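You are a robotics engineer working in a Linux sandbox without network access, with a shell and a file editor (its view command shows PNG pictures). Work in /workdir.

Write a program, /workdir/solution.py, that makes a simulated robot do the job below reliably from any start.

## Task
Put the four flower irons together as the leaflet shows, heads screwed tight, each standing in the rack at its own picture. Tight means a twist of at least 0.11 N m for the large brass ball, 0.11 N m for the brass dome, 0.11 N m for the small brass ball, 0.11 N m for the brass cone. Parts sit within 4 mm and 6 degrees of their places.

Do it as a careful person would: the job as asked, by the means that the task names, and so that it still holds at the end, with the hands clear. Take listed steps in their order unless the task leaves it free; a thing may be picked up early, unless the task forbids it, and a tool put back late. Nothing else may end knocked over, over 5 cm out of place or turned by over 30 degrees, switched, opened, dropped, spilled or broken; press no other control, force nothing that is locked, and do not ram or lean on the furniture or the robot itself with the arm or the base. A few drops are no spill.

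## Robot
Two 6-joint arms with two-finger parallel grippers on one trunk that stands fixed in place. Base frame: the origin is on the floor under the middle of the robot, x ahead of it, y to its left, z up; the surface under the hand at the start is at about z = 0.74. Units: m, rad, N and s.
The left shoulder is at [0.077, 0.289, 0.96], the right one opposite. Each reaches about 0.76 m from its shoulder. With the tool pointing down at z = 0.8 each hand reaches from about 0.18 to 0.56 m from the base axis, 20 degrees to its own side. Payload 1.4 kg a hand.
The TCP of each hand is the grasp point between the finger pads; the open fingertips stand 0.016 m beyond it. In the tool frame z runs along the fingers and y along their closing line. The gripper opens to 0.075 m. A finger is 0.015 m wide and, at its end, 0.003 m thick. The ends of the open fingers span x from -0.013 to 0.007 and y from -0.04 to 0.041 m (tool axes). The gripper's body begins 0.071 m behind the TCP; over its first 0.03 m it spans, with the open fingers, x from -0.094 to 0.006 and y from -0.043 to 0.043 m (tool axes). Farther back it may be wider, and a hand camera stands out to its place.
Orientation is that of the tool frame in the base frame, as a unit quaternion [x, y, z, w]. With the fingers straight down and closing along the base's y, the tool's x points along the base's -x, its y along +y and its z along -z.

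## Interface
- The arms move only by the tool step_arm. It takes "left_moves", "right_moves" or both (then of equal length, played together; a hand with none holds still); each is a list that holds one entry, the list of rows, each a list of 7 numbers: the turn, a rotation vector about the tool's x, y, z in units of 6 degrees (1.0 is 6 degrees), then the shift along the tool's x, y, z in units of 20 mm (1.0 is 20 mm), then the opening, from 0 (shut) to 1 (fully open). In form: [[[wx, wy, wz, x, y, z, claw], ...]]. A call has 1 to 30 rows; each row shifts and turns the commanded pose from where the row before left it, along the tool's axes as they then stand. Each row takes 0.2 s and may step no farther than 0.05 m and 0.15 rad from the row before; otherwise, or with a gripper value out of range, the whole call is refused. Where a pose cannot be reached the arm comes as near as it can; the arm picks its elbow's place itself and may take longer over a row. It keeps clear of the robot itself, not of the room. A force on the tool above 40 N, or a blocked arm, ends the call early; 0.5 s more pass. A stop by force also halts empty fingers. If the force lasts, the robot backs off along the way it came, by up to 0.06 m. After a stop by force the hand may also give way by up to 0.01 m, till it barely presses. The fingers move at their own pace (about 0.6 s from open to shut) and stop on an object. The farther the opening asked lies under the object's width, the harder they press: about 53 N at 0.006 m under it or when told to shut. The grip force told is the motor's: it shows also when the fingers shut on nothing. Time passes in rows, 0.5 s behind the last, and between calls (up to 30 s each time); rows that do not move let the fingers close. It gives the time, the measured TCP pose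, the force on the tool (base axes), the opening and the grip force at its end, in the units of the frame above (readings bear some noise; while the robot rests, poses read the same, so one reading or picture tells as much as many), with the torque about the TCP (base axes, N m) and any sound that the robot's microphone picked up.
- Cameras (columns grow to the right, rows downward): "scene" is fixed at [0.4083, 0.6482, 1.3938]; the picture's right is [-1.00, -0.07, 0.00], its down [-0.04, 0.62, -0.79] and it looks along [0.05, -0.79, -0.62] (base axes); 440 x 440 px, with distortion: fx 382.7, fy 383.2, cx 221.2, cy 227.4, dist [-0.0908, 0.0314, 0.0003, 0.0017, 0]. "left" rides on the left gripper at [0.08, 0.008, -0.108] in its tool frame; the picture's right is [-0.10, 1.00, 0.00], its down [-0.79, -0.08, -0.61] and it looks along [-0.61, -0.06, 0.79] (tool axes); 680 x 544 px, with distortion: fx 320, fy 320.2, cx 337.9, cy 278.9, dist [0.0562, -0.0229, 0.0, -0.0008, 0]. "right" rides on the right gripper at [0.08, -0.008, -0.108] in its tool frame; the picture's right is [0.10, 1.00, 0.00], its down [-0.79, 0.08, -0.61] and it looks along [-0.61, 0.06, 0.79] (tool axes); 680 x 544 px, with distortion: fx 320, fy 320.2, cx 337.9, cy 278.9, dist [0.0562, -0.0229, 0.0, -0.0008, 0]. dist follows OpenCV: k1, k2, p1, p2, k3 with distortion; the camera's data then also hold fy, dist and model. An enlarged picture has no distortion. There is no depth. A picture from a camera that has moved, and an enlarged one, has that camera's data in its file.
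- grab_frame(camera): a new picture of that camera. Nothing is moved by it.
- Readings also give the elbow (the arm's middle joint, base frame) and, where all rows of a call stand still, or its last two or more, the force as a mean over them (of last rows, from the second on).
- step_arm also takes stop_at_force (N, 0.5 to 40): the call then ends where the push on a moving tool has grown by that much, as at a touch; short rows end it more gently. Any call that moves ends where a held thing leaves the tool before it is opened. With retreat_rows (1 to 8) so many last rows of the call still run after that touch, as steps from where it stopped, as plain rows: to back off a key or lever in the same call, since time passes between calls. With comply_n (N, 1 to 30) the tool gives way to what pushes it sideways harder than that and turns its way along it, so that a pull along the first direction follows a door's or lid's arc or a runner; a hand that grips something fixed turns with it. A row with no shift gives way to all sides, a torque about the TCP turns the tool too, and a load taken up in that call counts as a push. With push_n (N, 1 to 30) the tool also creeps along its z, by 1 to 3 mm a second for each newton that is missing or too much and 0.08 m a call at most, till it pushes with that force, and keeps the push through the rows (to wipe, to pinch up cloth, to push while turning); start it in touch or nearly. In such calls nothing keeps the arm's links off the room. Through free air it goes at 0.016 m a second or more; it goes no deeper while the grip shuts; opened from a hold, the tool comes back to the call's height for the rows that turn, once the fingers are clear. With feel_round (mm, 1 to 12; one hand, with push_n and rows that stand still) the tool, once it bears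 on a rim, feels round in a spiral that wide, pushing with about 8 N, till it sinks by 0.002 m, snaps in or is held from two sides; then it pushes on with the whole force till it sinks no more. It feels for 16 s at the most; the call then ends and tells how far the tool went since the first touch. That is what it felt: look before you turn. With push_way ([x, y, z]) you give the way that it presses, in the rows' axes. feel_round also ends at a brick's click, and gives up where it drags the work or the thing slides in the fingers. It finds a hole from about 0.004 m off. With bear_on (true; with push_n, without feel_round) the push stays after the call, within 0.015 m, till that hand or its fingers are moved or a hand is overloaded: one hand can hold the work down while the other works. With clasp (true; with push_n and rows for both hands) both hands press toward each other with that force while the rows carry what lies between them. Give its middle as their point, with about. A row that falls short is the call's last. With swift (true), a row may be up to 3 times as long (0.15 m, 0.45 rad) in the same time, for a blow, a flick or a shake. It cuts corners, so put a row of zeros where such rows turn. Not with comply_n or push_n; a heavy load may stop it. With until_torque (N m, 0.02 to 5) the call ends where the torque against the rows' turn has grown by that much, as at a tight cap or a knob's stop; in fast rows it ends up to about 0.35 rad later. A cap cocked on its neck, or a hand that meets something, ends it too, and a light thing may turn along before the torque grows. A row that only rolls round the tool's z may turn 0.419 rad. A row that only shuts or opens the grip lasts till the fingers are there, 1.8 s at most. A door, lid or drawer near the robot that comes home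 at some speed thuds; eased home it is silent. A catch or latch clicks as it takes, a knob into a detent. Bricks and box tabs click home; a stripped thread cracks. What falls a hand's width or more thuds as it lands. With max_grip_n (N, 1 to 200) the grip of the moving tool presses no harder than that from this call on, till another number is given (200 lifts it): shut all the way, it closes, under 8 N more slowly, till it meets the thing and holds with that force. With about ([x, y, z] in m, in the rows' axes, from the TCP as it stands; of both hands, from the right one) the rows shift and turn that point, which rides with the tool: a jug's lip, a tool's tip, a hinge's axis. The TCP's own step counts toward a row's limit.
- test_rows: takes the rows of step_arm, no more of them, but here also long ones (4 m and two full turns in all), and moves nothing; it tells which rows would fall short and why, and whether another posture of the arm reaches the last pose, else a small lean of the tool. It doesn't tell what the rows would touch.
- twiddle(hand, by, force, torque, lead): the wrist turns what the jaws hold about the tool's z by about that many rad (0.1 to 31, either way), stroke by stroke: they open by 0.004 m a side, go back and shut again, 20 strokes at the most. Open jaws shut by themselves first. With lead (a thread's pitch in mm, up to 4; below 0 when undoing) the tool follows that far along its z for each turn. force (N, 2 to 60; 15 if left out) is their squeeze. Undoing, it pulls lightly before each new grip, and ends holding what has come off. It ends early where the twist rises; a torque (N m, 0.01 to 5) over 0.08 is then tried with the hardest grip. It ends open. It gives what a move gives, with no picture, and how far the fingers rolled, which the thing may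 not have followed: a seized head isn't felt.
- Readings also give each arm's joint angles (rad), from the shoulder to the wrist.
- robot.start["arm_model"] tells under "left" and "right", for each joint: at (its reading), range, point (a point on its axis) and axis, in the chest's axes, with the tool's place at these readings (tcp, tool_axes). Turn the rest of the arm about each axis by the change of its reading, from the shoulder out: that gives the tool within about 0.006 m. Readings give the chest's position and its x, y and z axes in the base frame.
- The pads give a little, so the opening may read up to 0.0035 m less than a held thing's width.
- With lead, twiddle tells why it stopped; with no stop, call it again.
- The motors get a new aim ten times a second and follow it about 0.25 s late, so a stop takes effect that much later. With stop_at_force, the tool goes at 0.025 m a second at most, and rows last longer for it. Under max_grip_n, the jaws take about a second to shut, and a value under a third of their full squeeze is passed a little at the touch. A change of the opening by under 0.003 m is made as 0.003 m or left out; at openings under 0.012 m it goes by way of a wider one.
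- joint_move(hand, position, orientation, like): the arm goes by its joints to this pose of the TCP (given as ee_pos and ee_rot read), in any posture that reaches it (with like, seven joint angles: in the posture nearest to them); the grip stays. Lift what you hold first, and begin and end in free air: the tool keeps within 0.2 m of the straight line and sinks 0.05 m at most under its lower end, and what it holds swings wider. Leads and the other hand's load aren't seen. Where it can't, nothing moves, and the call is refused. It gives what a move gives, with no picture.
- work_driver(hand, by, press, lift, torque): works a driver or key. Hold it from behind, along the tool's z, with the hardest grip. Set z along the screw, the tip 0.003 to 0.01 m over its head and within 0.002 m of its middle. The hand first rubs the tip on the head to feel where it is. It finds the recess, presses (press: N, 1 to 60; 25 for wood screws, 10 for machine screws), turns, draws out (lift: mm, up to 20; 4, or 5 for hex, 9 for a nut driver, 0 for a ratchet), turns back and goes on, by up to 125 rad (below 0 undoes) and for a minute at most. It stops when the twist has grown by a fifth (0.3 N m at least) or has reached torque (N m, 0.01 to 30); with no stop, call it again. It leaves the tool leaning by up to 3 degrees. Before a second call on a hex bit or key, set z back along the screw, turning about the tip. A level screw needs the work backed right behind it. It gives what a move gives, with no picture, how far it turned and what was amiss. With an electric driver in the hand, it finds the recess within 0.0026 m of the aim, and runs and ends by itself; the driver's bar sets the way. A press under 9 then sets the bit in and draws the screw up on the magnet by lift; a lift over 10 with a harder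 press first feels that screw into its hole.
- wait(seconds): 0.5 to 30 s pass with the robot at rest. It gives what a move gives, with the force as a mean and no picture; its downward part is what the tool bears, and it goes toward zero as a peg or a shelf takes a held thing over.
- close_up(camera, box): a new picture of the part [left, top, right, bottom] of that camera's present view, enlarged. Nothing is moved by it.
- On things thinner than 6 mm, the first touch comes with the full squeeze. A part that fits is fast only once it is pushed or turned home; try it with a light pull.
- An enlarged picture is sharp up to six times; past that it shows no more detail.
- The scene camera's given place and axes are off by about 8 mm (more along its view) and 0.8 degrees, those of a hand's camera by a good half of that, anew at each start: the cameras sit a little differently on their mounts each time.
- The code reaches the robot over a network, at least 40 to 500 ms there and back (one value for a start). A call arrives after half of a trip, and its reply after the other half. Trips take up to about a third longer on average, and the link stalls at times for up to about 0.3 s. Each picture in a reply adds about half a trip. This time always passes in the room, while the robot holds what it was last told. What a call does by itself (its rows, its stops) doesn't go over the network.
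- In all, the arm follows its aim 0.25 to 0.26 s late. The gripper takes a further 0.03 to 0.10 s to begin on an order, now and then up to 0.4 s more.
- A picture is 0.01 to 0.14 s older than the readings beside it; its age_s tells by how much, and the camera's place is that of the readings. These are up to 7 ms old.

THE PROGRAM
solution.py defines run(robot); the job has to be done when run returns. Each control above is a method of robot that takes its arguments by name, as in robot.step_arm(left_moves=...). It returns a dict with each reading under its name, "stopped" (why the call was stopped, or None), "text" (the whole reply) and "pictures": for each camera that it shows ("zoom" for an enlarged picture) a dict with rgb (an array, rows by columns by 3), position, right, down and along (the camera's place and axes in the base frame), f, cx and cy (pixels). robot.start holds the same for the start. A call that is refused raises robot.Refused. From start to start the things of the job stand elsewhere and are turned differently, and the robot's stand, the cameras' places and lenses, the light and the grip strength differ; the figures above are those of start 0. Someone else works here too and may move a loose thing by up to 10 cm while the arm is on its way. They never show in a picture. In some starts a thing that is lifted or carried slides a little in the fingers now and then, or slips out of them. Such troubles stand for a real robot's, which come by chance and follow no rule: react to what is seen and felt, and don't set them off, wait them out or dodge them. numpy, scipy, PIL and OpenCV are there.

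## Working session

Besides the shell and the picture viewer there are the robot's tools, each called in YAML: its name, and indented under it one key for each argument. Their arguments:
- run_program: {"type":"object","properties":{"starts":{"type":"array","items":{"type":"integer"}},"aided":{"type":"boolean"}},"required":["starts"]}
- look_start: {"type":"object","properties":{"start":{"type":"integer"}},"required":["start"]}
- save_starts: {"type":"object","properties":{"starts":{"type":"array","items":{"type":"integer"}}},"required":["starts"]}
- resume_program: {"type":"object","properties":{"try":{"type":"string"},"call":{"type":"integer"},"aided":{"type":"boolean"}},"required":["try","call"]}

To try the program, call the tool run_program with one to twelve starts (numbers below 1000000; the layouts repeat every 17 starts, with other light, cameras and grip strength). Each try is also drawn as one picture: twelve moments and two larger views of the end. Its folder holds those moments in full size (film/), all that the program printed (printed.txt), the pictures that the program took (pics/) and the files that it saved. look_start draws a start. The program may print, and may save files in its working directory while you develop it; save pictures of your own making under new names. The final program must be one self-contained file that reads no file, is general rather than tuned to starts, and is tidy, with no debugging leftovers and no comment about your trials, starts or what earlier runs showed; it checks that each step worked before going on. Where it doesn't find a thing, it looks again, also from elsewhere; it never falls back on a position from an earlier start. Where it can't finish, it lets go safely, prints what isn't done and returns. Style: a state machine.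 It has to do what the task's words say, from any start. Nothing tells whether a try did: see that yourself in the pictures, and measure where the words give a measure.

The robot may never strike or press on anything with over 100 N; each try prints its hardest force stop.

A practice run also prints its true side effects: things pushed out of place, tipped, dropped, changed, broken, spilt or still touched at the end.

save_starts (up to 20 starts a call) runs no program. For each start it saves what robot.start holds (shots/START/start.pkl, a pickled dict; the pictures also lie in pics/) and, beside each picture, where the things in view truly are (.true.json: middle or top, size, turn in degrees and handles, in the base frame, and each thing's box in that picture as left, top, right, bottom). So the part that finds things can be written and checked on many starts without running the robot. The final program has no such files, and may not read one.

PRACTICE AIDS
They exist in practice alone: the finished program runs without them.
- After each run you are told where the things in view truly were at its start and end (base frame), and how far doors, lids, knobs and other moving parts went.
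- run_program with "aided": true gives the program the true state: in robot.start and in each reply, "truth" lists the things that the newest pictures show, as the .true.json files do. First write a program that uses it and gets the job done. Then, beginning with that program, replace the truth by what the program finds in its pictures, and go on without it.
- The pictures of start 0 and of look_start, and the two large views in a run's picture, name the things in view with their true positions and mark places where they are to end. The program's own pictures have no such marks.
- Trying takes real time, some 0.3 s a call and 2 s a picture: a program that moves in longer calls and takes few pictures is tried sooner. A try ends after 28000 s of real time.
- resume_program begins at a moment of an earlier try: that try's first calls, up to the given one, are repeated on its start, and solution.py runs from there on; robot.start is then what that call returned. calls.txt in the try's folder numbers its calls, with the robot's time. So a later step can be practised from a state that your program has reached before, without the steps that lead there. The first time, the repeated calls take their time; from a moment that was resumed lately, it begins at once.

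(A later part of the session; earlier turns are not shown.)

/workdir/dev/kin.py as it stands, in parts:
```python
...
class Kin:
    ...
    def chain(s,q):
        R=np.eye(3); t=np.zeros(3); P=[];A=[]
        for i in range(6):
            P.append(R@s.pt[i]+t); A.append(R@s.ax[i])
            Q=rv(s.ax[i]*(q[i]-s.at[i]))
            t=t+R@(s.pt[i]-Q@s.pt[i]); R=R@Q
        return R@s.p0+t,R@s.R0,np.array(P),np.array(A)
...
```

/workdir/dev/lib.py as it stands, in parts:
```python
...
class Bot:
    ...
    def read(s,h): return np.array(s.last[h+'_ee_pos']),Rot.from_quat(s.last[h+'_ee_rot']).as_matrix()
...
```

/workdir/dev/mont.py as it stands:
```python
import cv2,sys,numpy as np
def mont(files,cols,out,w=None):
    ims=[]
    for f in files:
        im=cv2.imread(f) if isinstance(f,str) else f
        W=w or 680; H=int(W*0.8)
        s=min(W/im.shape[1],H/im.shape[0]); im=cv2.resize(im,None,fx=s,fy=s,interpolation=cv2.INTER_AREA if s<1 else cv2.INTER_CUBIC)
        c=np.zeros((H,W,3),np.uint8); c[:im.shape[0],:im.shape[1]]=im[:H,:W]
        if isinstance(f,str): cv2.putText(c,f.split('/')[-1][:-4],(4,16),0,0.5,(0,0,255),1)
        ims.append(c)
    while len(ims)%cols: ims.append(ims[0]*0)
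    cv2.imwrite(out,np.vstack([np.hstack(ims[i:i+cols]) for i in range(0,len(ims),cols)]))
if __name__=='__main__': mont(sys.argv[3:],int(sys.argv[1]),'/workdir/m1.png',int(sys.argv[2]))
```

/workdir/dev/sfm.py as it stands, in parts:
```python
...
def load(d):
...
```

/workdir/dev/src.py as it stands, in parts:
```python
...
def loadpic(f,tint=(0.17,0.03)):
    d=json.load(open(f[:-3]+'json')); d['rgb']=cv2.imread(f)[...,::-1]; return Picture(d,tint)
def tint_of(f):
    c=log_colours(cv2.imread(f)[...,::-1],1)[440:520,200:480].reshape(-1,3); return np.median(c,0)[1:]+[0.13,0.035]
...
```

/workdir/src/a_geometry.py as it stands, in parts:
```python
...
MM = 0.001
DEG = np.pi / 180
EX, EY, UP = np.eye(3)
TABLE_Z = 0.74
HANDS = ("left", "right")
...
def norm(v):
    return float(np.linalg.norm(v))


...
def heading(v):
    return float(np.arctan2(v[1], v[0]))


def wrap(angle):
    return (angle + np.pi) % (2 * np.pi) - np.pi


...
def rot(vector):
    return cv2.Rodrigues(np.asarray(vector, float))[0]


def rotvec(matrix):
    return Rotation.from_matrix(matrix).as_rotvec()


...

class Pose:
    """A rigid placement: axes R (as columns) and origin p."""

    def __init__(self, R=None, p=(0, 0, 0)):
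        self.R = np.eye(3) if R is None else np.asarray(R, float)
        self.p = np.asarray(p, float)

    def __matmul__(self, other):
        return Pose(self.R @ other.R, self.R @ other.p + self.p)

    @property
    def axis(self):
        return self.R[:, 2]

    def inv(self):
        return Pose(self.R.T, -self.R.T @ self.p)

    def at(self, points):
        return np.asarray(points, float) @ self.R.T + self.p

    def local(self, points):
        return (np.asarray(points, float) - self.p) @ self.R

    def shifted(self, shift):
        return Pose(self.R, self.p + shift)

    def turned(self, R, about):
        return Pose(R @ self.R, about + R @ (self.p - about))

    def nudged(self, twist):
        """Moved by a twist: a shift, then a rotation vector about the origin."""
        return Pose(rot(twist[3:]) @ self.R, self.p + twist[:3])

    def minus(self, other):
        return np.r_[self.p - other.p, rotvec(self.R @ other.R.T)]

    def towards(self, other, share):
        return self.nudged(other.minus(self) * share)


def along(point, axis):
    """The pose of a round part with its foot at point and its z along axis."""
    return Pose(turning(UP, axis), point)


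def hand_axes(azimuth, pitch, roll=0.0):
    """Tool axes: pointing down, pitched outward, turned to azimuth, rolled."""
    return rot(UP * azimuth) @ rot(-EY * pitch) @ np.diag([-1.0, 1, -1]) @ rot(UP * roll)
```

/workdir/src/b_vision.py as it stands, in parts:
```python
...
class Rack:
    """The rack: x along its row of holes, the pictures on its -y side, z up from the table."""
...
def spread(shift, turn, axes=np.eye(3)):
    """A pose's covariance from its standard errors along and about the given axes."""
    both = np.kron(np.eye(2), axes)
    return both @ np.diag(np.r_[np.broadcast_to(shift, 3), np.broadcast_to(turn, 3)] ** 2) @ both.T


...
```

View /workdir/m1.png

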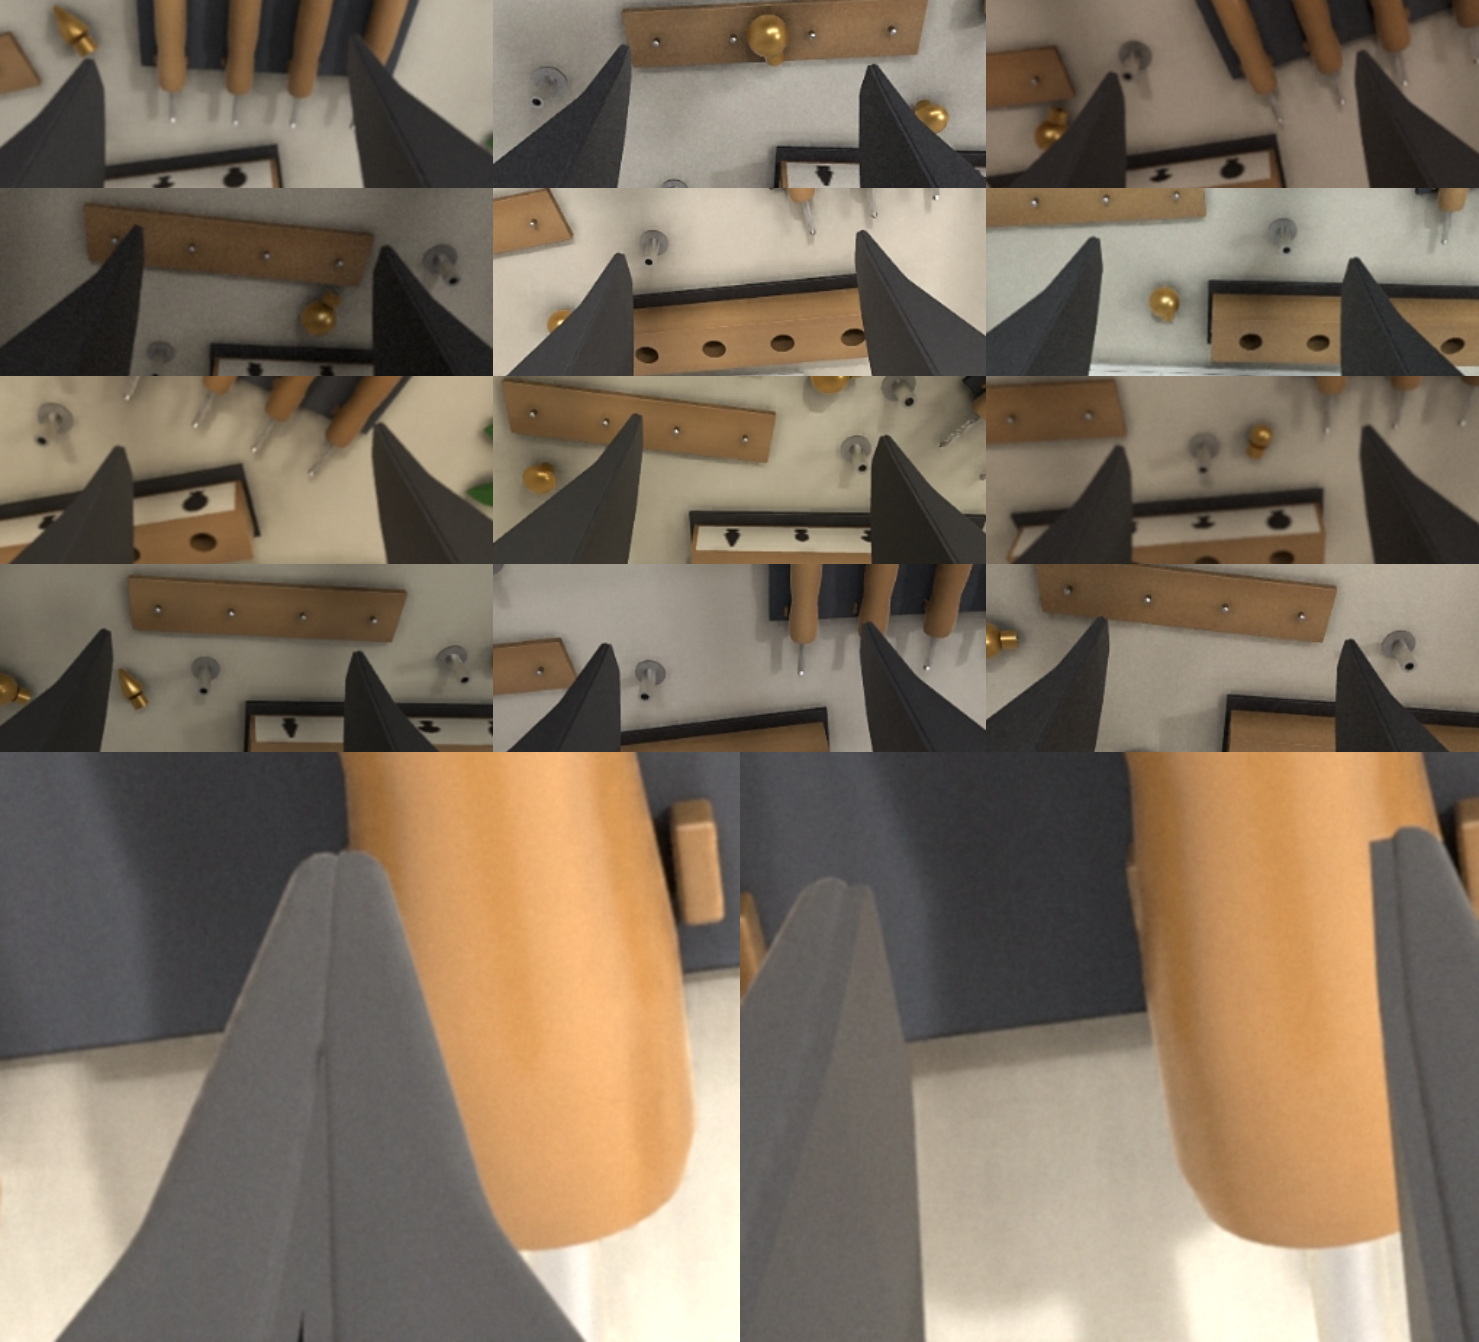

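```bash
cd /workdir/src; python3 - <<'E'
s=open('a_geometry.py').read()
old=s[s.index('class Pose:'):s.index('def along(')]
new='''class Pose:
    """A rigid placement, or an array of them: axes R (as columns) and origin p."""

    def __init__(self, R=None, p=(0, 0, 0)):
        self.R = np.eye(3) if R is None else np.asarray(R, float)
        self.p = np.asarray(p, float)

    def __matmul__(self, other):
        return Pose(self.R @ other.R, (self.R @ other.p[..., None])[..., 0] + self.p)

    def __getitem__(self, pick):
        return Pose(self.R[pick], self.p[pick])

    @property
    def axis(self):
        return self.R[..., 2]

    def inv(self):
        back = np.swapaxes(self.R, -1, -2)
        return Pose(back, -(back @ self.p[..., None])[..., 0])

    def at(self, points):
        return np.asarray(points, float) @ self.R.T + self.p

    def local(self, points):
        return (np.asarray(points, float) - self.p) @ self.R

    def shifted(self, shift):
        return Pose(self.R, self.p + shift)

    def turned(self, R, about):
        return Pose(R, about - R @ about) @ self

    def nudged(self, twist):
        """Moved by a twist: a shift, then a rotation vector about the origin."""
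        return Pose(rot(twist[3:]) @ self.R, self.p + twist[:3])

    def minus(self, other):
        return np.r_[self.p - other.p, rotvec(self.R @ other.R.T)]

    def towards(self, other, share):
        return self.nudged(other.minus(self) * share)


def stack(poses):
    return Pose([pose.R for pose in poses], [pose.p for pose in poses])


def spin(axis, angle):
    """Rotations about the x, y or z axis (0, 1, 2) by an array of angles."""
    i, j = (axis + 1) % 3, (axis + 2) % 3
    R = np.zeros(np.shape(angle) + (3, 3))
    R[..., axis, axis] = 1
    R[..., i, i] = R[..., j, j] = np.cos(angle)
    R[..., j, i], R[..., i, j] = np.sin(angle), -np.sin(angle)
    return R


'''
s=s.replace(old,new)
s=s[:s.index('def hand_axes')]+'''def hand_axes(azimuth, pitch, roll=0.0):
    """Tool axes: pointing down, pitched outward, turned to azimuth, rolled."""
    return spin(2, azimuth) @ spin(1, np.pi - pitch) @ spin(2, roll)


# ---------------------------------------------------------------- kinematics

class Chain:
    """One arm's kinematics in closed form, with both arms' joint angles in the same sense."""

    def __init__(self, model, chest):
        point = np.array(model["point"]) + chest
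        self.sign = np.array([model["axis"][0][2], 1, 1, 1, model["axis"][0][2], model["axis"][0][2]])
        self.zero = np.array([0, 0, 0, 0, np.pi / 2, 0])
        self.low, self.high = np.sort([self.angles(ends) for ends in np.array(model["range"]).T], axis=0)
        self.base = np.r_[point[0, :2], point[1, 2]]
        self.lead = norm(point[1] - self.base)
        self.upper, self.fore = norm(point[3] - point[1]), norm(point[4] - point[3])
        q = self.angles(model["at"])
        self.bend = np.arccos((point[4, 2] - point[3, 2]) / self.fore) - q[1] - q[2]
        hand = spin(2, q[0]) @ spin(1, q[1] + q[2] + q[3]) @ UP
        self.neck = (point[5] - point[4]) @ hand
        self.tip = np.array(model["tool_axes"]) @ (model["tcp"] + chest - point[4] - self.neck * hand)

    def angles(self, reading):
        return self.sign * (np.asarray(reading, float)[[0, 1, 3, 4, 5, 6]] - self.zero)

    def frames(self, q):
        """The tool's pose, and a point on each joint's axis and that axis."""
        q = np.moveaxis(np.asarray(q, float), -1, 0)
        plane = spin(2, q[0])
        out, side, up = plane[..., 0], plane[..., 1], plane[..., 2]

        def link(length, angle):
            return length * (out * np.sin(angle)[..., None] + up * np.cos(angle)[..., None])

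        shoulder = self.base + self.lead * out
        elbow = shoulder + link(self.upper, q[1])
        wrist = elbow + link(self.fore, q[1] + q[2] + self.bend)
        centre = wrist + link(self.neck, q[1] + q[2] + q[3])
        pitched = plane @ spin(1, q[1] + q[2] + q[3])
        R = pitched @ spin(0, q[4]) @ spin(2, q[5])
        points = np.stack([self.base + 0 * out, shoulder, elbow, wrist, centre, centre], -2)
        axes = np.stack([up, side, side, side, pitched[..., 0], R[..., 2]], -2)
        return Pose(R, centre + R @ self.tip), points, axes

    def pose(self, q):
        return self.frames(q)[0]

    def solve(self, pose):
        """Joint angles for tool poses, and the room left to the nearest limit (rad; under 0: none)."""
        centre = pose.p - pose.R @ self.tip - self.base
        azimuth = np.arctan2(centre[..., 1], centre[..., 0])
        R = spin(2, -azimuth) @ pose.R
        pitch = np.arctan2(R[..., 0, 2], R[..., 2, 2]) % (2 * np.pi)
        yaw = -np.arcsin(np.clip(R[..., 1, 2], -1, 1))
        roll = np.arctan2(R[..., 1, 0], R[..., 1, 1])
        out = np.hypot(centre[..., 0], centre[..., 1]) - self.lead - self.neck * np.sin(pitch)
        up = centre[..., 2] - self.neck * np.cos(pitch)
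        reach = np.hypot(out, up)
        cosine = (reach ** 2 - self.upper ** 2 - self.fore ** 2) / (2 * self.upper * self.fore)
        knee = np.arccos(np.clip(cosine, -1, 1))
        lift = np.arctan2(out, up) - np.arctan2(self.fore * np.sin(knee), self.upper + self.fore * np.cos(knee))
        q = np.stack([azimuth, lift, knee - self.bend, wrap(pitch - lift - knee + self.bend), yaw, roll], -1)
        room = np.minimum(q - self.low, self.high - q).min(-1)
        return q, np.minimum(room, 12 * (self.upper + self.fore - 0.004 - reach))

    def twists(self, q, about):
        """How a point that rides on the tool shifts and turns with each joint."""
        _, points, axes = self.frames(q)
        return np.r_[np.cross(axes, about - points).T, axes.T]

    def loads(self, q):
        """Rough moments of the arm's own weight about its joints (N m)."""
        tool, points, axes = self.frames(q)
        lumps = [(1.2, (points[1] + points[2]) / 2), (0.9, (points[2] + points[3]) / 2), (0.4, points[4]),
                 (0.35, points[5]), (0.6, tool.at([-0.035, 0, -0.09]))]
        return np.array([sum(9.81 * mass * np.cross(UP, place - points[j]) @ axes[j]
                             for mass, place in lumps[max(j - 1, 0):]) for j in range(6)])
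'''
open('a_geometry.py','w').write(s)
E
cat > d_calibration.py <<'E'


# ---------------------------------------------------------------- calibration

class Errors:
    """How an arm truly lies against its readings: joint offsets, sag, and the camera's mount."""

    SIZE = 16
    PRIOR = np.r_[np.full(6, 1.5 * DEG), np.full(3, 4 * MM), np.full(3, 1.2 * DEG),
                  0.1 * DEG, 0.2 * DEG, 0.5 * DEG, 0.6 * DEG]

    def __init__(self, chain):
        self.chain = chain
        self.values = np.zeros(self.SIZE)

    def offsets(self, q):
        return self.values[:6] + np.r_[0, self.values[12:], 0] * self.chain.loads(q)

    def mount(self):
        return Pose(rot(self.values[9:12]), self.values[6:9])

    def correction(self, q):
        """Takes a pose that is told at the joint readings q to the true one."""
        return self.chain.pose(q + self.offsets(q)) @ self.mount() @ self.chain.pose(q).inv()

    def slopes(self, q, about):
        """How a point that rides on the camera shifts and turns with each value."""
        true = q + self.offsets(q)
        joints, tool = self.chain.twists(true, about), self.chain.pose(true)
        shift = np.r_[tool.R, np.zeros((3, 3))]
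        turn = np.r_[np.cross(tool.R.T, about - tool.p).T, tool.R]
        return np.c_[joints, shift, turn, (joints * self.chain.loads(q))[:, 1:5]]


class Calibration:
    """Finds both arms' errors and the rack's place from all the hand cameras' views of the rack."""

    def __init__(self, errors):
        self.errors = errors
        self.racks, self.views = [], []
        self.covariance = np.diag(np.tile(Errors.PRIOR, 2) ** 2)

    def rack(self, index=-1):
        x, y, z, yaw = self.racks[index]
        return Pose(spin(2, yaw), [x, y, z])

    def new_rack(self, pose):
        """Begin with the rack at another place; earlier views keep the place that they saw."""
        self.racks.append(np.r_[pose.p[:2], TABLE_Z, heading(pose.R[:, 0])])

    def add(self, picture, found):
        eye = np.kron(np.eye(2), picture.pose.R)
        doubt = np.linalg.inv(found.information + np.eye(6)) + spread(0.4 * MM, 0.1 * DEG)
        seen = picture.pose.inv() @ found.pose @ Pose(p=Rack.middle)
        self.views.append((picture.hand, picture.joints, picture.told @ seen, len(self.racks) - 1,
                           eye.T @ np.linalg.inv(doubt) @ eye, picture.told.R))
        self.solve()

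    def solve(self):
        size = 2 * Errors.SIZE
        for _ in range(3):
            weights = np.r_[np.tile(Errors.PRIOR, 2), np.tile([0.3, 0.3, 2 * MM, 1], len(self.racks))] ** -2.0
            drift = np.concatenate([self.errors[hand].values for hand in HANDS]
                                   + [[0, 0, rack[2] - TABLE_Z, 0] for rack in self.racks])
            normal, pull = np.diag(weights), -weights * drift
            for hand, q, told, index, information, eye in self.views:
                correction = self.errors[hand].correction(q)
                seen = correction @ told
                miss = seen.minus(self.rack(index) @ Pose(p=Rack.middle))
                slope = np.zeros((6, len(pull)))
                first = HANDS.index(hand) * Errors.SIZE
                slope[:, first:first + Errors.SIZE] = self.errors[hand].slopes(q, seen.p)
                slope[[0, 1, 2, 5], size + 4 * index + np.arange(4)] = -1
                axes = np.kron(np.eye(2), correction.R @ eye)
                information = axes @ information @ axes.T
                if len(self.views) > 8:
                    information = information / (1 + miss @ information @ miss / 40)
                normal += slope.T @ information @ slope
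                pull -= slope.T @ information @ miss
            self.covariance = np.linalg.inv(normal)
            step = self.covariance @ pull
            for k, hand in enumerate(HANDS):
                self.errors[hand].values = self.errors[hand].values + step[k * Errors.SIZE:(k + 1) * Errors.SIZE]
            self.racks = list(self.racks + step[size:].reshape(-1, 4))

    def doubt(self, picture):
        """The covariance of the rack's pose as this picture is expected to show it."""
        slope = np.zeros((6, len(self.covariance)))
        first = HANDS.index(picture.hand) * Errors.SIZE
        slope[:, first:first + Errors.SIZE] = self.errors[picture.hand].slopes(picture.joints, self.rack().at(Rack.middle))
        slope[[0, 1, 2, 5], np.arange(-4, 0)] = -1
        return slope @ self.covariance @ slope.T + spread(1 * MM, 0.3 * DEG)
E
cd /workdir; cat > dev/t_cal.py <<'E'
import sys,time; sys.path.insert(0,'/workdir/dev')
from src import *
d=sys.argv[1]
V,am=pickle.load(open(d+'/sfm.pkl','rb'))[:2]
ch={h:Chain(am[h],np.array([0,0,0.96])) for h in HANDS}
for v in V[::12]:
    c=ch[v['h']]; q=c.angles(np.insert(v['q'],2,0)); P=c.pose(q); print('fk',P.minus(Pose(v['tR'],v['tp']))*1000, np.abs(c.solve(P)[0]-q).max(), c.solve(P)[1])
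T=[t for t in V[0]['rec']['truth'] if t['name']=='iron rack'][0]
P=Pose(spin(2,T['yaw']*DEG),T['centre'][:2]+[0.74]); R=Rack()
er={h:Errors(ch[h]) for h in HANDS}; C=Calibration(er); C.new_rack(P)
order=[i for p in zip(range(36),range(36,72)) for i in p]
for n,i in enumerate(order):
    v=V[i]; pic=loadpic(v['f'],tint_of(v['f'])); pic.hand=v['h']; pic.joints=ch[v['h']].angles(np.insert(v['q'],2,0))
    pic.pose=er[pic.hand].correction(pic.joints)@pic.told
    F=fit(R,C.rack(),C.doubt(pic)+spread(1*MM,0.5*DEG) if n else spread(0.012,3*DEG),[pic],tries=3000)
    e=F.pose.minus(C.rack())
    if F.support>0.6: C.add(pic,F)
    if n<16 or n%6==0: print(n,v['h'],round(F.support,2),'innov',(e[:3]*1000).round(1),(e[3:]/DEG).round(2),'rack err',(C.rack().minus(P)*[1e3,1e3,1e3,0,0,1/DEG]).round(1)[[0,1,2,5]],'sd',(np.sqrt(np.diag(C.covariance))[-4:]*[1e3,1e3,1e3,57]).round(1))
for h in HANDS: print(h,(er[h].values/np.r_[[DEG]*6,[MM]*3,[DEG]*7]).round(2))
pickle.dump(({h:er[h].values for h in HANDS},C.racks),open(d+'/cal.pkl','wb'))
E
python3 dev/t_cal.py runs/006_start5;python3 dev/t_cal.py runs/006_start0 | tail -8
```

```text
fk [-0.3509 -0.3643  0.1067 -0.1985 -1.1404  0.4833] 5.551115123125783e-16 0.5688899999999995
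fk [-0.4813  0.6708 -0.3308  1.0601  2.7735  2.7986] 6.661338147750939e-16 1.06609
fk [ 0.1155 -0.52   -0.3798 -1.3261  0.308  -0.845 ] 6.453171330633722e-16 0.6703300000000003
fk [-0.1493  0.0574 -0.1632  0.7291  1.5862 -0.3325] 4.996003610813204e-16 1.1078900000000005
fk [ 0.0828 -0.1277  0.5508 -0.9249 -0.6858 -0.45  ] 1.2490009027033011e-15 0.7893299999999996
fk [ 0.4522 -0.1145 -0.231   1.1225 -0.9584  0.6699] 4.440892098500626e-16 0.7368899999999996
0 right 0.98 innov [ -2.7 -14.4 -12. ] [ 0.21  4.22 -1.79] rack err [ 17.6 -16.9   0.4  -2.5] sd [10.  16.8  2.   2.3]
1 left 0.91 innov [-5.7  1.6 11.3] [-3.44 -1.1   3.56] rack err [ 7.  -1.1  0.2  0.2] sd [6.2 9.  1.9 1.3]
2 right 0.83 innov [-14.1  14.6  -0.7] [2.21 1.02 0.22] rack err [ 2.1 -6.4  0.1 -0.3] sd [4.7 6.8 1.9 1. ]
3 left 0.98 innov [-3.1 -1.7 -0.4] [ 0.6  -0.22  0.16] rack err [-0.9 -2.4 -0.1  0.3] sd [4.3 6.1 1.9 0.9]
4 right 0.9 innov [ 5.1 -2.2 -3.7] [ 0.47  0.63 -0.11] rack err [ 9.3  5.9 -1.3  2.4] sd [3.6 5.8 1.9 0.7]
5 left 0.93 innov [-5.4 -0.1 -0.4] [-0.02 -0.35 -0.16] rack err [ 3.9 15.7 -1.7  2.9] sd [1.9 3.3 1.8 0.4]
6 right 0.97 innov [ 3.   0.2 -0.3] [ 0.4  -0.37  0.04] rack err [ 3.3 16.4 -2.   2.3] sd [1.8 3.1 1.8 0.4]
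7 left 1.0 innov [ 5.9  1.6 -1.3] [ 0.36 -0.77  0.01] rack err [ 3.7 18.8 -1.4  2. ] sd [1.8 3.  1.8 0.3]
8 right 0.97 innov [ 0.6  0.7 -0.3] [ 0.48 -0.32  0.06] rack err [ 2.5 16.9 -1.3  1.7] sd [1.8 3.1 1.7 0.3]
9 left 0.96 innov [-2.4 -0.4 -0.6] [-0.43 -0.1  -0.06] rack err [ 1.1 18.9 -2.4  1.9] sd [1.7 2.9 1.7 0.3]
10 right 0.88 innov [ 1.5  1.9 -1. ] [0.48 0.4  0.62] rack err [ 0.5 17.5 -2.5  1.8] sd [1.5 2.5 1.6 0.3]
11 left 0.54 innov [ 1.  -0.3 -1.8] [ 0.31 -0.05  0.15] rack err [ 0.5 17.5 -2.5  1.8] sd [1.5 2.5 1.6 0.3]
12 right 0.37 innov [ 0.4 -0.1 -0.7] [-0.1  -0.04  0.26] rack err [ 0.5 17.5 -2.5  1.8] sd [1.5 2.5 1.6 0.3]
13 left 0.96 innov [-2.7 -0.8 -1.3] [-0.17  0.82 -0.16] rack err [ 0.2 17.3 -2.2  2. ] sd [1.4 2.3 1.6 0.3]
14 right 0.95 innov [-1.6 -0.9  0.7] [0.33 1.13 0.54] rack err [-0.5 16.3 -1.8  1.8] sd [1.3 2.1 1.5 0.3]
15 left 0.91 innov [0.  0.7 1.4] [0.45 0.99 0.44] rack err [ 0.2 15.2 -1.9  1.7] sd [1.3 2.1 1.5 0.3]
18 right 0.96 innov [ 0.7 -1.7 -0. ] [ 0.27 -0.51 -0.23] rack err [ 0.8 13.8 -2.5  1.7] sd [1.1 1.6 1.4 0.2]
24 right 0.44 innov [ 0.5  0.6 -1. ] [0.19 0.02 0.02] rack err [-0.3 14.8 -2.6  1.8] sd [0.9 1.3 1.4 0.2]
30 right 0.98 innov [-0.1  2.1 -0.9] [ 0.12 -0.07  0.37] rack err [-0.1 15.5 -2.3  1.8] sd [0.7 1.1 1.3 0.1]
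36 right 0.98 innov [-1.1  0.5  0.6] [0.21 0.87 0.07] rack err [-0.7 15.5 -3.7  1.8] sd [0.7 1.  1.2 0.1]
42 right 0.97 innov [-0.5  0.9 -0.4] [0.1  0.36 0.03] rack err [-0.4 15.3 -3.9  1.8] sd [0.6 1.  1.2 0.1]
48 right 0.96 innov [ 0.2  0.1 -1.4] [0.07 0.28 0.01] rack err [-0.5 15.3 -4.3  1.8] sd [0.6 1.  1.1 0.1]
54 right 0.44 innov [ 1.1 -0.6 -0.5] [ 0.33 -0.17  0.11] rack err [-0.4 15.  -4.4  1.8] sd [0.6 0.9 1.1 0.1]
60 right 0.96 innov [-1.  -1.9 -0.5] [0.36 0.34 0.55] rack err [-0.8 14.9 -4.8  1.7] sd [0.5 0.8 1.  0.1]
66 right 0.94 innov [ 0.3 -0.1 -0.4] [0.   0.34 0.11] rack err [-1.2 15.5 -4.7  1.7] sd [0.5 0.8 1.  0.1]
left [ 1.53  0.75  0.16  1.7  -1.07  1.22  3.82 -2.79 -6.66 -0.54  0.23  0.97  0.04 -0.01  0.47 -0.26]
right [ 2.64  1.25 -0.51 -2.55  1.82 -0.89  0.08 -2.55 -3.94 -0.06  0.37 -0.4  -0.   -0.    0.09 -0.11]
36 right 0.9 innov [-0.8  1.8  0.4] [-0.17  0.82 -0.13] rack err [-2.  -4.5 -4.6 -0.3] sd [0.7 1.2 1.3 0.1]
42 right 0.95 innov [-0.2  1.6 -0.1] [-0.05  0.28 -0.14] rack err [-2.2 -5.2 -4.2 -0.3] sd [0.7 1.1 1.2 0.1]
48 right 0.9 innov [ 0.2  0.2 -0.6] [0.16 0.17 0.2 ] rack err [-2.4 -5.  -4.1 -0.3] sd [0.6 1.1 1.1 0.1]
54 right 0.7 innov [ 1.  -0.5 -0.7] [0.24 0.05 0.24] rack err [-2.6 -5.  -4.8 -0.3] sd [0.6 1.  1.1 0.1]
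60 right 0.96 innov [-0.5 -2.6  0.4] [-0.02  0.36 -0.17] rack err [-2.7 -6.6 -5.2 -0.6] sd [0.5 0.9 1.1 0.1]
66 right 0.83 innov [-0.4  0.3 -0.1] [-0.04  0.19  0.24] rack err [-3.4 -6.  -4.3 -0.5] sd [0.5 0.9 1.  0.1]
left [-0.97  0.33  0.36 -1.   -1.07  1.05 -7.23  5.5  -2.53 -0.46  0.01  0.29  0.02  0.03  0.02 -0.66]
right [-0.47  0.13  0.86  1.19  1.46  2.35  0.22 -2.66 -6.34 -0.08 -0.02  1.69  0.03 -0.02  0.29  0.55]
```

```bash
cd /workdir; cat > dev/errfit2.py <<'E'
import sys,time; sys.path.insert(0,'/workdir/dev')
from src import *
from scipy.optimize import least_squares
import copy
np.set_printoptions(precision=2,suppress=True,linewidth=200)
d=sys.argv[1]
V,am=pickle.load(open(d+'/sfm.pkl','rb'))[:2]
ch={h:Chain(am[h],np.array([0,0,0.96])) for h in HANDS}
vals,racks=pickle.load(open(d+'/cal.pkl','rb'))
T=[t for t in V[0]['rec']['truth'] if t['name']=='iron rack'][0]
P=Pose(spin(2,T['yaw']*DEG),T['centre'][:2]+[0.74]); R=Rack(); Pc=Pose(spin(2,racks[0][3]),racks[0][:3])
O={h:[] for h in HANDS}
for i,v in enumerate(V):
    h=v['h']; er=Errors(ch[h]); er.values=vals[h]
    pic=loadpic(v['f'],tint_of(v['f'])); q=ch[h].angles(np.insert(v['q'],2,0)); pic.pose=er.correction(q)@pic.told
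    F=fit(R,Pc,spread(2*MM,0.7*DEG),[pic],tries=500)
    if F.support<0.7: continue
    L=np.linalg.cholesky(np.linalg.inv(np.linalg.inv(F.information)+spread(0.2*MM,0.05*DEG))).T
    O[h].append((q,pic.told@pic.pose.inv()@F.pose@Pose(p=R.middle),L,np.sign(q-ch[h].angles(np.insert(V[i-1]['q'],2,0))),ch[h].loads(q)))
S=dict(off=[DEG]*6,mount=[MM*3]*3+[DEG]*3,comp=[DEG/3]*6,base=[MM*5]*3,baserot=[DEG]*2,link=[MM*3]*4,back=[DEG/5]*6,gain=[DEG/2]*6)
for h in HANDS:
  q,seen,L,dr,ld=zip(*O[h]); q=np.array(q); seen=stack(seen); L=np.array(L); dr=np.array(dr); ld=np.array(ld); inv0=ch[h].pose(q).inv()@seen; PM=P@Pose(p=R.middle)
  for terms in (['off','mount'],['off','mount','base'],['off','mount','base','baserot'],['off','mount','link'],['off','mount','base','comp','back'],['off','mount','base','gain','back'],list(S)):
    sc=np.concatenate([S[t] for t in terms])
    def un(x):
        r={t:np.zeros(len(S[t])) for t in S}; o=0
        for t in terms: r[t]=(x*sc)[o:o+len(S[t])]; o+=len(S[t])
        return r
    def err(x):
        a=un(x); c=copy.copy(ch[h]); c.upper+=a['link'][0]; c.fore+=a['link'][1]; c.neck+=a['link'][2]; c.lead+=a['link'][3]
        W=c.pose(q+a['off']+a['comp']*ld+a['back']*dr+a['gain']*(q-q.mean(0)))@Pose(rot(a['mount'][3:]),a['mount'][:3])@inv0
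        W=W.turned(rot(np.r_[a['baserot'],0]),c.base).shifted(a['base'])
        return np.c_[W.p-PM.p,Rotation.from_matrix(W.R@PM.R.T).as_rotvec()]
    o=least_squares(lambda x:np.r_[np.einsum('nij,nj->ni',L,err(x)).ravel(),x*0.7],np.zeros(len(sc)),loss='soft_l1')
    e=err(o.x); print(h,len(q),'cost %.0f'%o.cost,(np.median(np.abs(e),0)*1.48*[1e3,1e3,1e3,57,57,57]),' '.join(t+str((un(o.x)[t]*np.where(np.isin(S[t],[MM*3,MM*5]),1e3,57.3)).round(1)) for t in terms).replace('  ',' '))
E
python3 dev/errfit2.py runs/006_start5 > /tmp/a.txt & python3 dev/errfit2.py runs/006_start0; wait; cat /tmp/a.txt
```

```text
left 36 cost 293 [1.32 1.22 1.29 0.32 0.41 0.24] off[-0.4 0.4 -0.1 -0.3 -1.1 0.9] mount[-7.3 6.1 -2.9 -0.4 -0.2 0.5]
left 36 cost 243 [1.25 1.68 0.92 0.3  0.7  0.33] off[-0.5 0.9 0.6 -1.3 -1.  0.8] mount[-7.  5.7 -0.4 -0.4 -0.  0.4] base[ 0.6 2.4 10. ]
left 36 cost 220 [1.26 1.73 0.94 0.18 0.46 0.24] off[-0.4 1.  0.4 -1.1 -0.9 0.8] mount[-6.6 6.1 -0.9 -0.3 -0.1 0.4] base[-1.5 0.9 4.4] baserot[ 0.2 -0.7]
left 36 cost 237 [1.07 1.36 0.96 0.24 0.48 0.21] off[-0.3 1.1 -0.4 -0.5 -1.  0.9] mount[-6.9 5.9 -0.6 -0.4 -0.  0.5] link[ 5.5 1.5 -2.5 -5.4]
left 36 cost 231 [1.13 1.4  0.94 0.28 0.6  0.29] off[-0.4 0.9 0. -1.1 -1.  0.9] mount[-7.1 5.7 0. -0.4 -0.  0.5] base[-1.2 2.  8.6] comp[-0.  0.  0.  0.3 -0.3 -0.1] back[-0. -0. 0. 0. -0. -0.]
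left 36 cost 196 [1.06 1.01 0.8  0.31 0.6  0.25] off[-0.4 0.1 1. -0.9 -1.  0.9] mount[-7.3 5.5 -1.3 -0.4 0.1 0.5] base[ 2.5 -0.  5.3] gain[0.8 1.2 0.6 0.4 0.6 0.2] back[-0.1 -0.  0.  0. -0.1 -0.1]
left 36 cost 169 [1.18 0.75 0.64 0.16 0.36 0.19] off[-0.4 -0.1 1. -0.9 -1.  0.8] mount[-6.9 5.7 0.1 -0.3 -0.  0.4] comp[ 0.  0.1 -0.  0.1 0.4 0.1] base[-3.6 1.9 0.8] baserot[ 0.1 -0.8] link[ 5.  3.  1.5 -1.1] back[-0.1 -0.  0.  0. -0.1 -0.1] gain[ 0.4 0.1 -0. -0.  0.5 0.1]
right 35 cost 278 [1.27 1.73 1.12 0.24 0.88 0.24] off[-0.1 0.6 0.2 1.1 1.6 1.5] mount[-1.3 -2.4 -7.3 -0.1 0.1 2.3]
right 35 cost 190 [0.67 1.43 0.73 0.28 0.5  0.27] off[0.1 0.8 0.8 1. 1.4 1.7] mount[-0.3 -2. -8.2 -0.1 0.  2.5] base[6.5 0. 5.6]
right 35 cost 175 [0.76 1.38 0.49 0.21 0.64 0.23] off[0. 0.5 0.8 1.2 1.4 1.6] mount[ 0.1 -2.5 -8. -0.3 -0.1 2.6] base[4.9 2.1 2. ] baserot[-0.3 -0.3]
right 35 cost 214 [0.94 1.44 0.81 0.18 0.67 0.23] off[-0.2 1. -0.1 1.5 1.4 1.6] mount[-0.5 -2. -4.3 -0.  0.1 2.3] link[ 3.  2.3 -4.1 -0.1]
right 35 cost 149 [0.64 0.79 0.71 0.2  0.57 0.29] off[0.1 0.8 0.2 1.2 1.4 1.7] mount[-0.1 -1.8 -6.6 -0.1 0.1 2.4] base[ 5. -0.3 5.2] comp[ 0.  0.  0.  0.3 0.4 -0. ] back[-0.1 -0. -0. -0. -0. -0. ]
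right 35 cost 142 [0.64 0.91 0.62 0.21 0.43 0.24] off[ 0.2 -0.  0.7 1.8 1.4 1.7] mount[-0.2 -1.7 -7.3 -0.  0.1 2.4] base[8.2 0.9 0.7] gain[ 0.5 0.6 0.1 -0.1 0.  0.1] back[-0.1 -0.  0. -0. -0.1 -0.1]
right 35 cost 124 [0.95 0.85 0.43 0.18 0.44 0.28] off[-0.1 1.3 0.8 0.8 1.3 1.6] mount[ 0.4 -2.3 -5.9 -0.2 -0.1 2.5] comp[ 0. -0.2 0.1 0.4 0.2 0.1] base[4.3 2.4 2.2] baserot[-0.3 -0.3] link[ 0.8 4.1 -1.9 -1.6] back[-0.1 -0. -0. -0. -0.1 -0.1] gain[ 0.3 1.1 -0.2 0.3 0.1 0.1]
left 33 cost 430 [1.52 1.49 1.04 0.81 0.89 0.33] off[ 0.3 0.9 -0.6 1.7 -1.  1.2] mount[ 1.7 -1.7 -4.3 -0.4 0.3 1.5]
left 33 cost 232 [0.59 0.8  0.91 0.3  1.05 0.27] off[-0.1 1.6 0.2 1.5 -1.1 0.9] mount[ 3.8 -2.1 -6.9 -0.4 0.2 1.3] base[ 9.7 -1.5 9.4]
left 33 cost 171 [0.58 0.94 0.71 0.23 0.44 0.22] off[-0.1 1.6 0.1 1.7 -0.9 0.8] mount[ 4.4 -1.5 -7.1 -0.1 0.1 1.1] base[ 6.9 -2.7 2.5] baserot[ 0.5 -1. ]
left 33 cost 236 [1.27 1.42 0.9  0.23 0.86 0.25] off[ 0.2 2.1 -1.2 2.3 -1.  1.1] mount[ 3.5 -1.8 -1.5 -0.4 0.3 1.4] link[ 5.3 3.4 -8.1 0.1]
left 33 cost 202 [0.68 0.97 0.76 0.36 0.74 0.26] off[-0.1 0.9 0.1 1.7 -1.1 0.9] mount[ 3.5 -2.4 -6.5 -0.4 0.2 1.3] base[ 9. -1.3 6. ] comp[-0.  0.1 -0.  0.6 -0.2 -0.1] back[-0. -0.  0.  0. -0. -0.1]
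left 33 cost 182 [0.94 0.83 0.7  0.37 0.7  0.26] off[-0.1 0.6 0.1 2.5 -1.  0.9] mount[ 3.4 -2.6 -7.8 -0.5 0.3 1.3] base[11.4 -2.7 0.8] gain[0.4 1.3 0.5 0.1 0.4 0.1] back[-0. -0.1 0.  0. -0.1 -0.1]
left 33 cost 131 [0.71 0.69 0.43 0.17 0.37 0.18] off[-0.1 1.7 -0.2 1.5 -0.9 0.8] mount[ 4.3 -2. -6.3 -0.2 0.2 1.1] comp[ 0. -0.  0.1 0.5 0.1 0.1] base[ 9.3 -3.1 1.3] baserot[ 0.4 -0.9] link[ 0.5 1.1 -1.2 -2.2] back[-0. -0.  0.  0. -0.1 -0.1] gain[0.5 1.1 0.4 0.6 0.3 0.1]
right 33 cost 286 [1.06 1.18 1.38 0.27 1.04 0.12] off[ 1.3 1.2 -0.9 -1.4 1.8 -0.5] mount[ 1.1 -2.5 -8.8 -0.1 0.1 -0.3]
right 33 cost 162 [0.77 0.94 0.59 0.22 0.56 0.16] off[ 0.9 1.3 -0.4 -2.6 1.8 -0.7] mount[ 0.1 -2.4 -4.6 -0.  0.4 -0.5] base[-7.6 -0.4 5.9]
right 33 cost 148 [0.78 0.9  0.52 0.12 0.55 0.13] off[ 0.8 1.1 -0.4 -2.5 1.8 -0.7] mount[ 0.5 -3.1 -4.2 -0.2 0.3 -0.5] base[-9.2 1.2 3.1] baserot[-0.3 -0.4]
right 33 cost 206 [0.67 0.99 0.59 0.39 0.63 0.2 ] off[ 1.3 1.1 -0.7 -2.1 1.9 -0.6] mount[-0. -2. -9.4 0.  0.3 -0.4] link[ 1.6 -1.1 3.2 -5.1]
right 33 cost 149 [0.62 0.87 0.6  0.19 0.56 0.14] off[ 0.9 1.9 -0.7 -2.8 1.8 -0.7] mount[ 0.3 -2.3 -3.1 -0.  0.4 -0.5] base[-9.1 -1.3 8.7] comp[-0. -0.  0.  0.1 0. -0.2] back[-0.1 -0. -0. -0. -0. -0. ]
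right 33 cost 137 [0.93 0.79 0.8  0.22 0.51 0.13] off[ 0.9 0.9 -0.2 -2.4 1.8 -0.7] mount[ 0. -2.2 -4.1 0.  0.4 -0.5] base[-6.8 0.3 4.4] gain[0.4 0.4 0.3 0.2 0.2 0.1] back[-0.1 0.  0. -0. -0.1 -0.1]
right 33 cost 115 [0.81 0.7  0.43 0.21 0.43 0.13] off[ 0.7 1.2 -0.3 -2.6 1.6 -0.8] mount[ 0.7 -2.8 -2.4 -0.2 0.2 -0.5] comp[ 0. -0.1 0.1 0.3 0.  0.1] base[-10.5  1.2  2.7] baserot[-0.3 -0.4] link[ 3.  2.4 1.7 -1.1] back[-0.1 -0. -0. -0. -0.1 -0. ] gain[ 0.3 0.8 -0.1 0.2 0.2 0.1]
```

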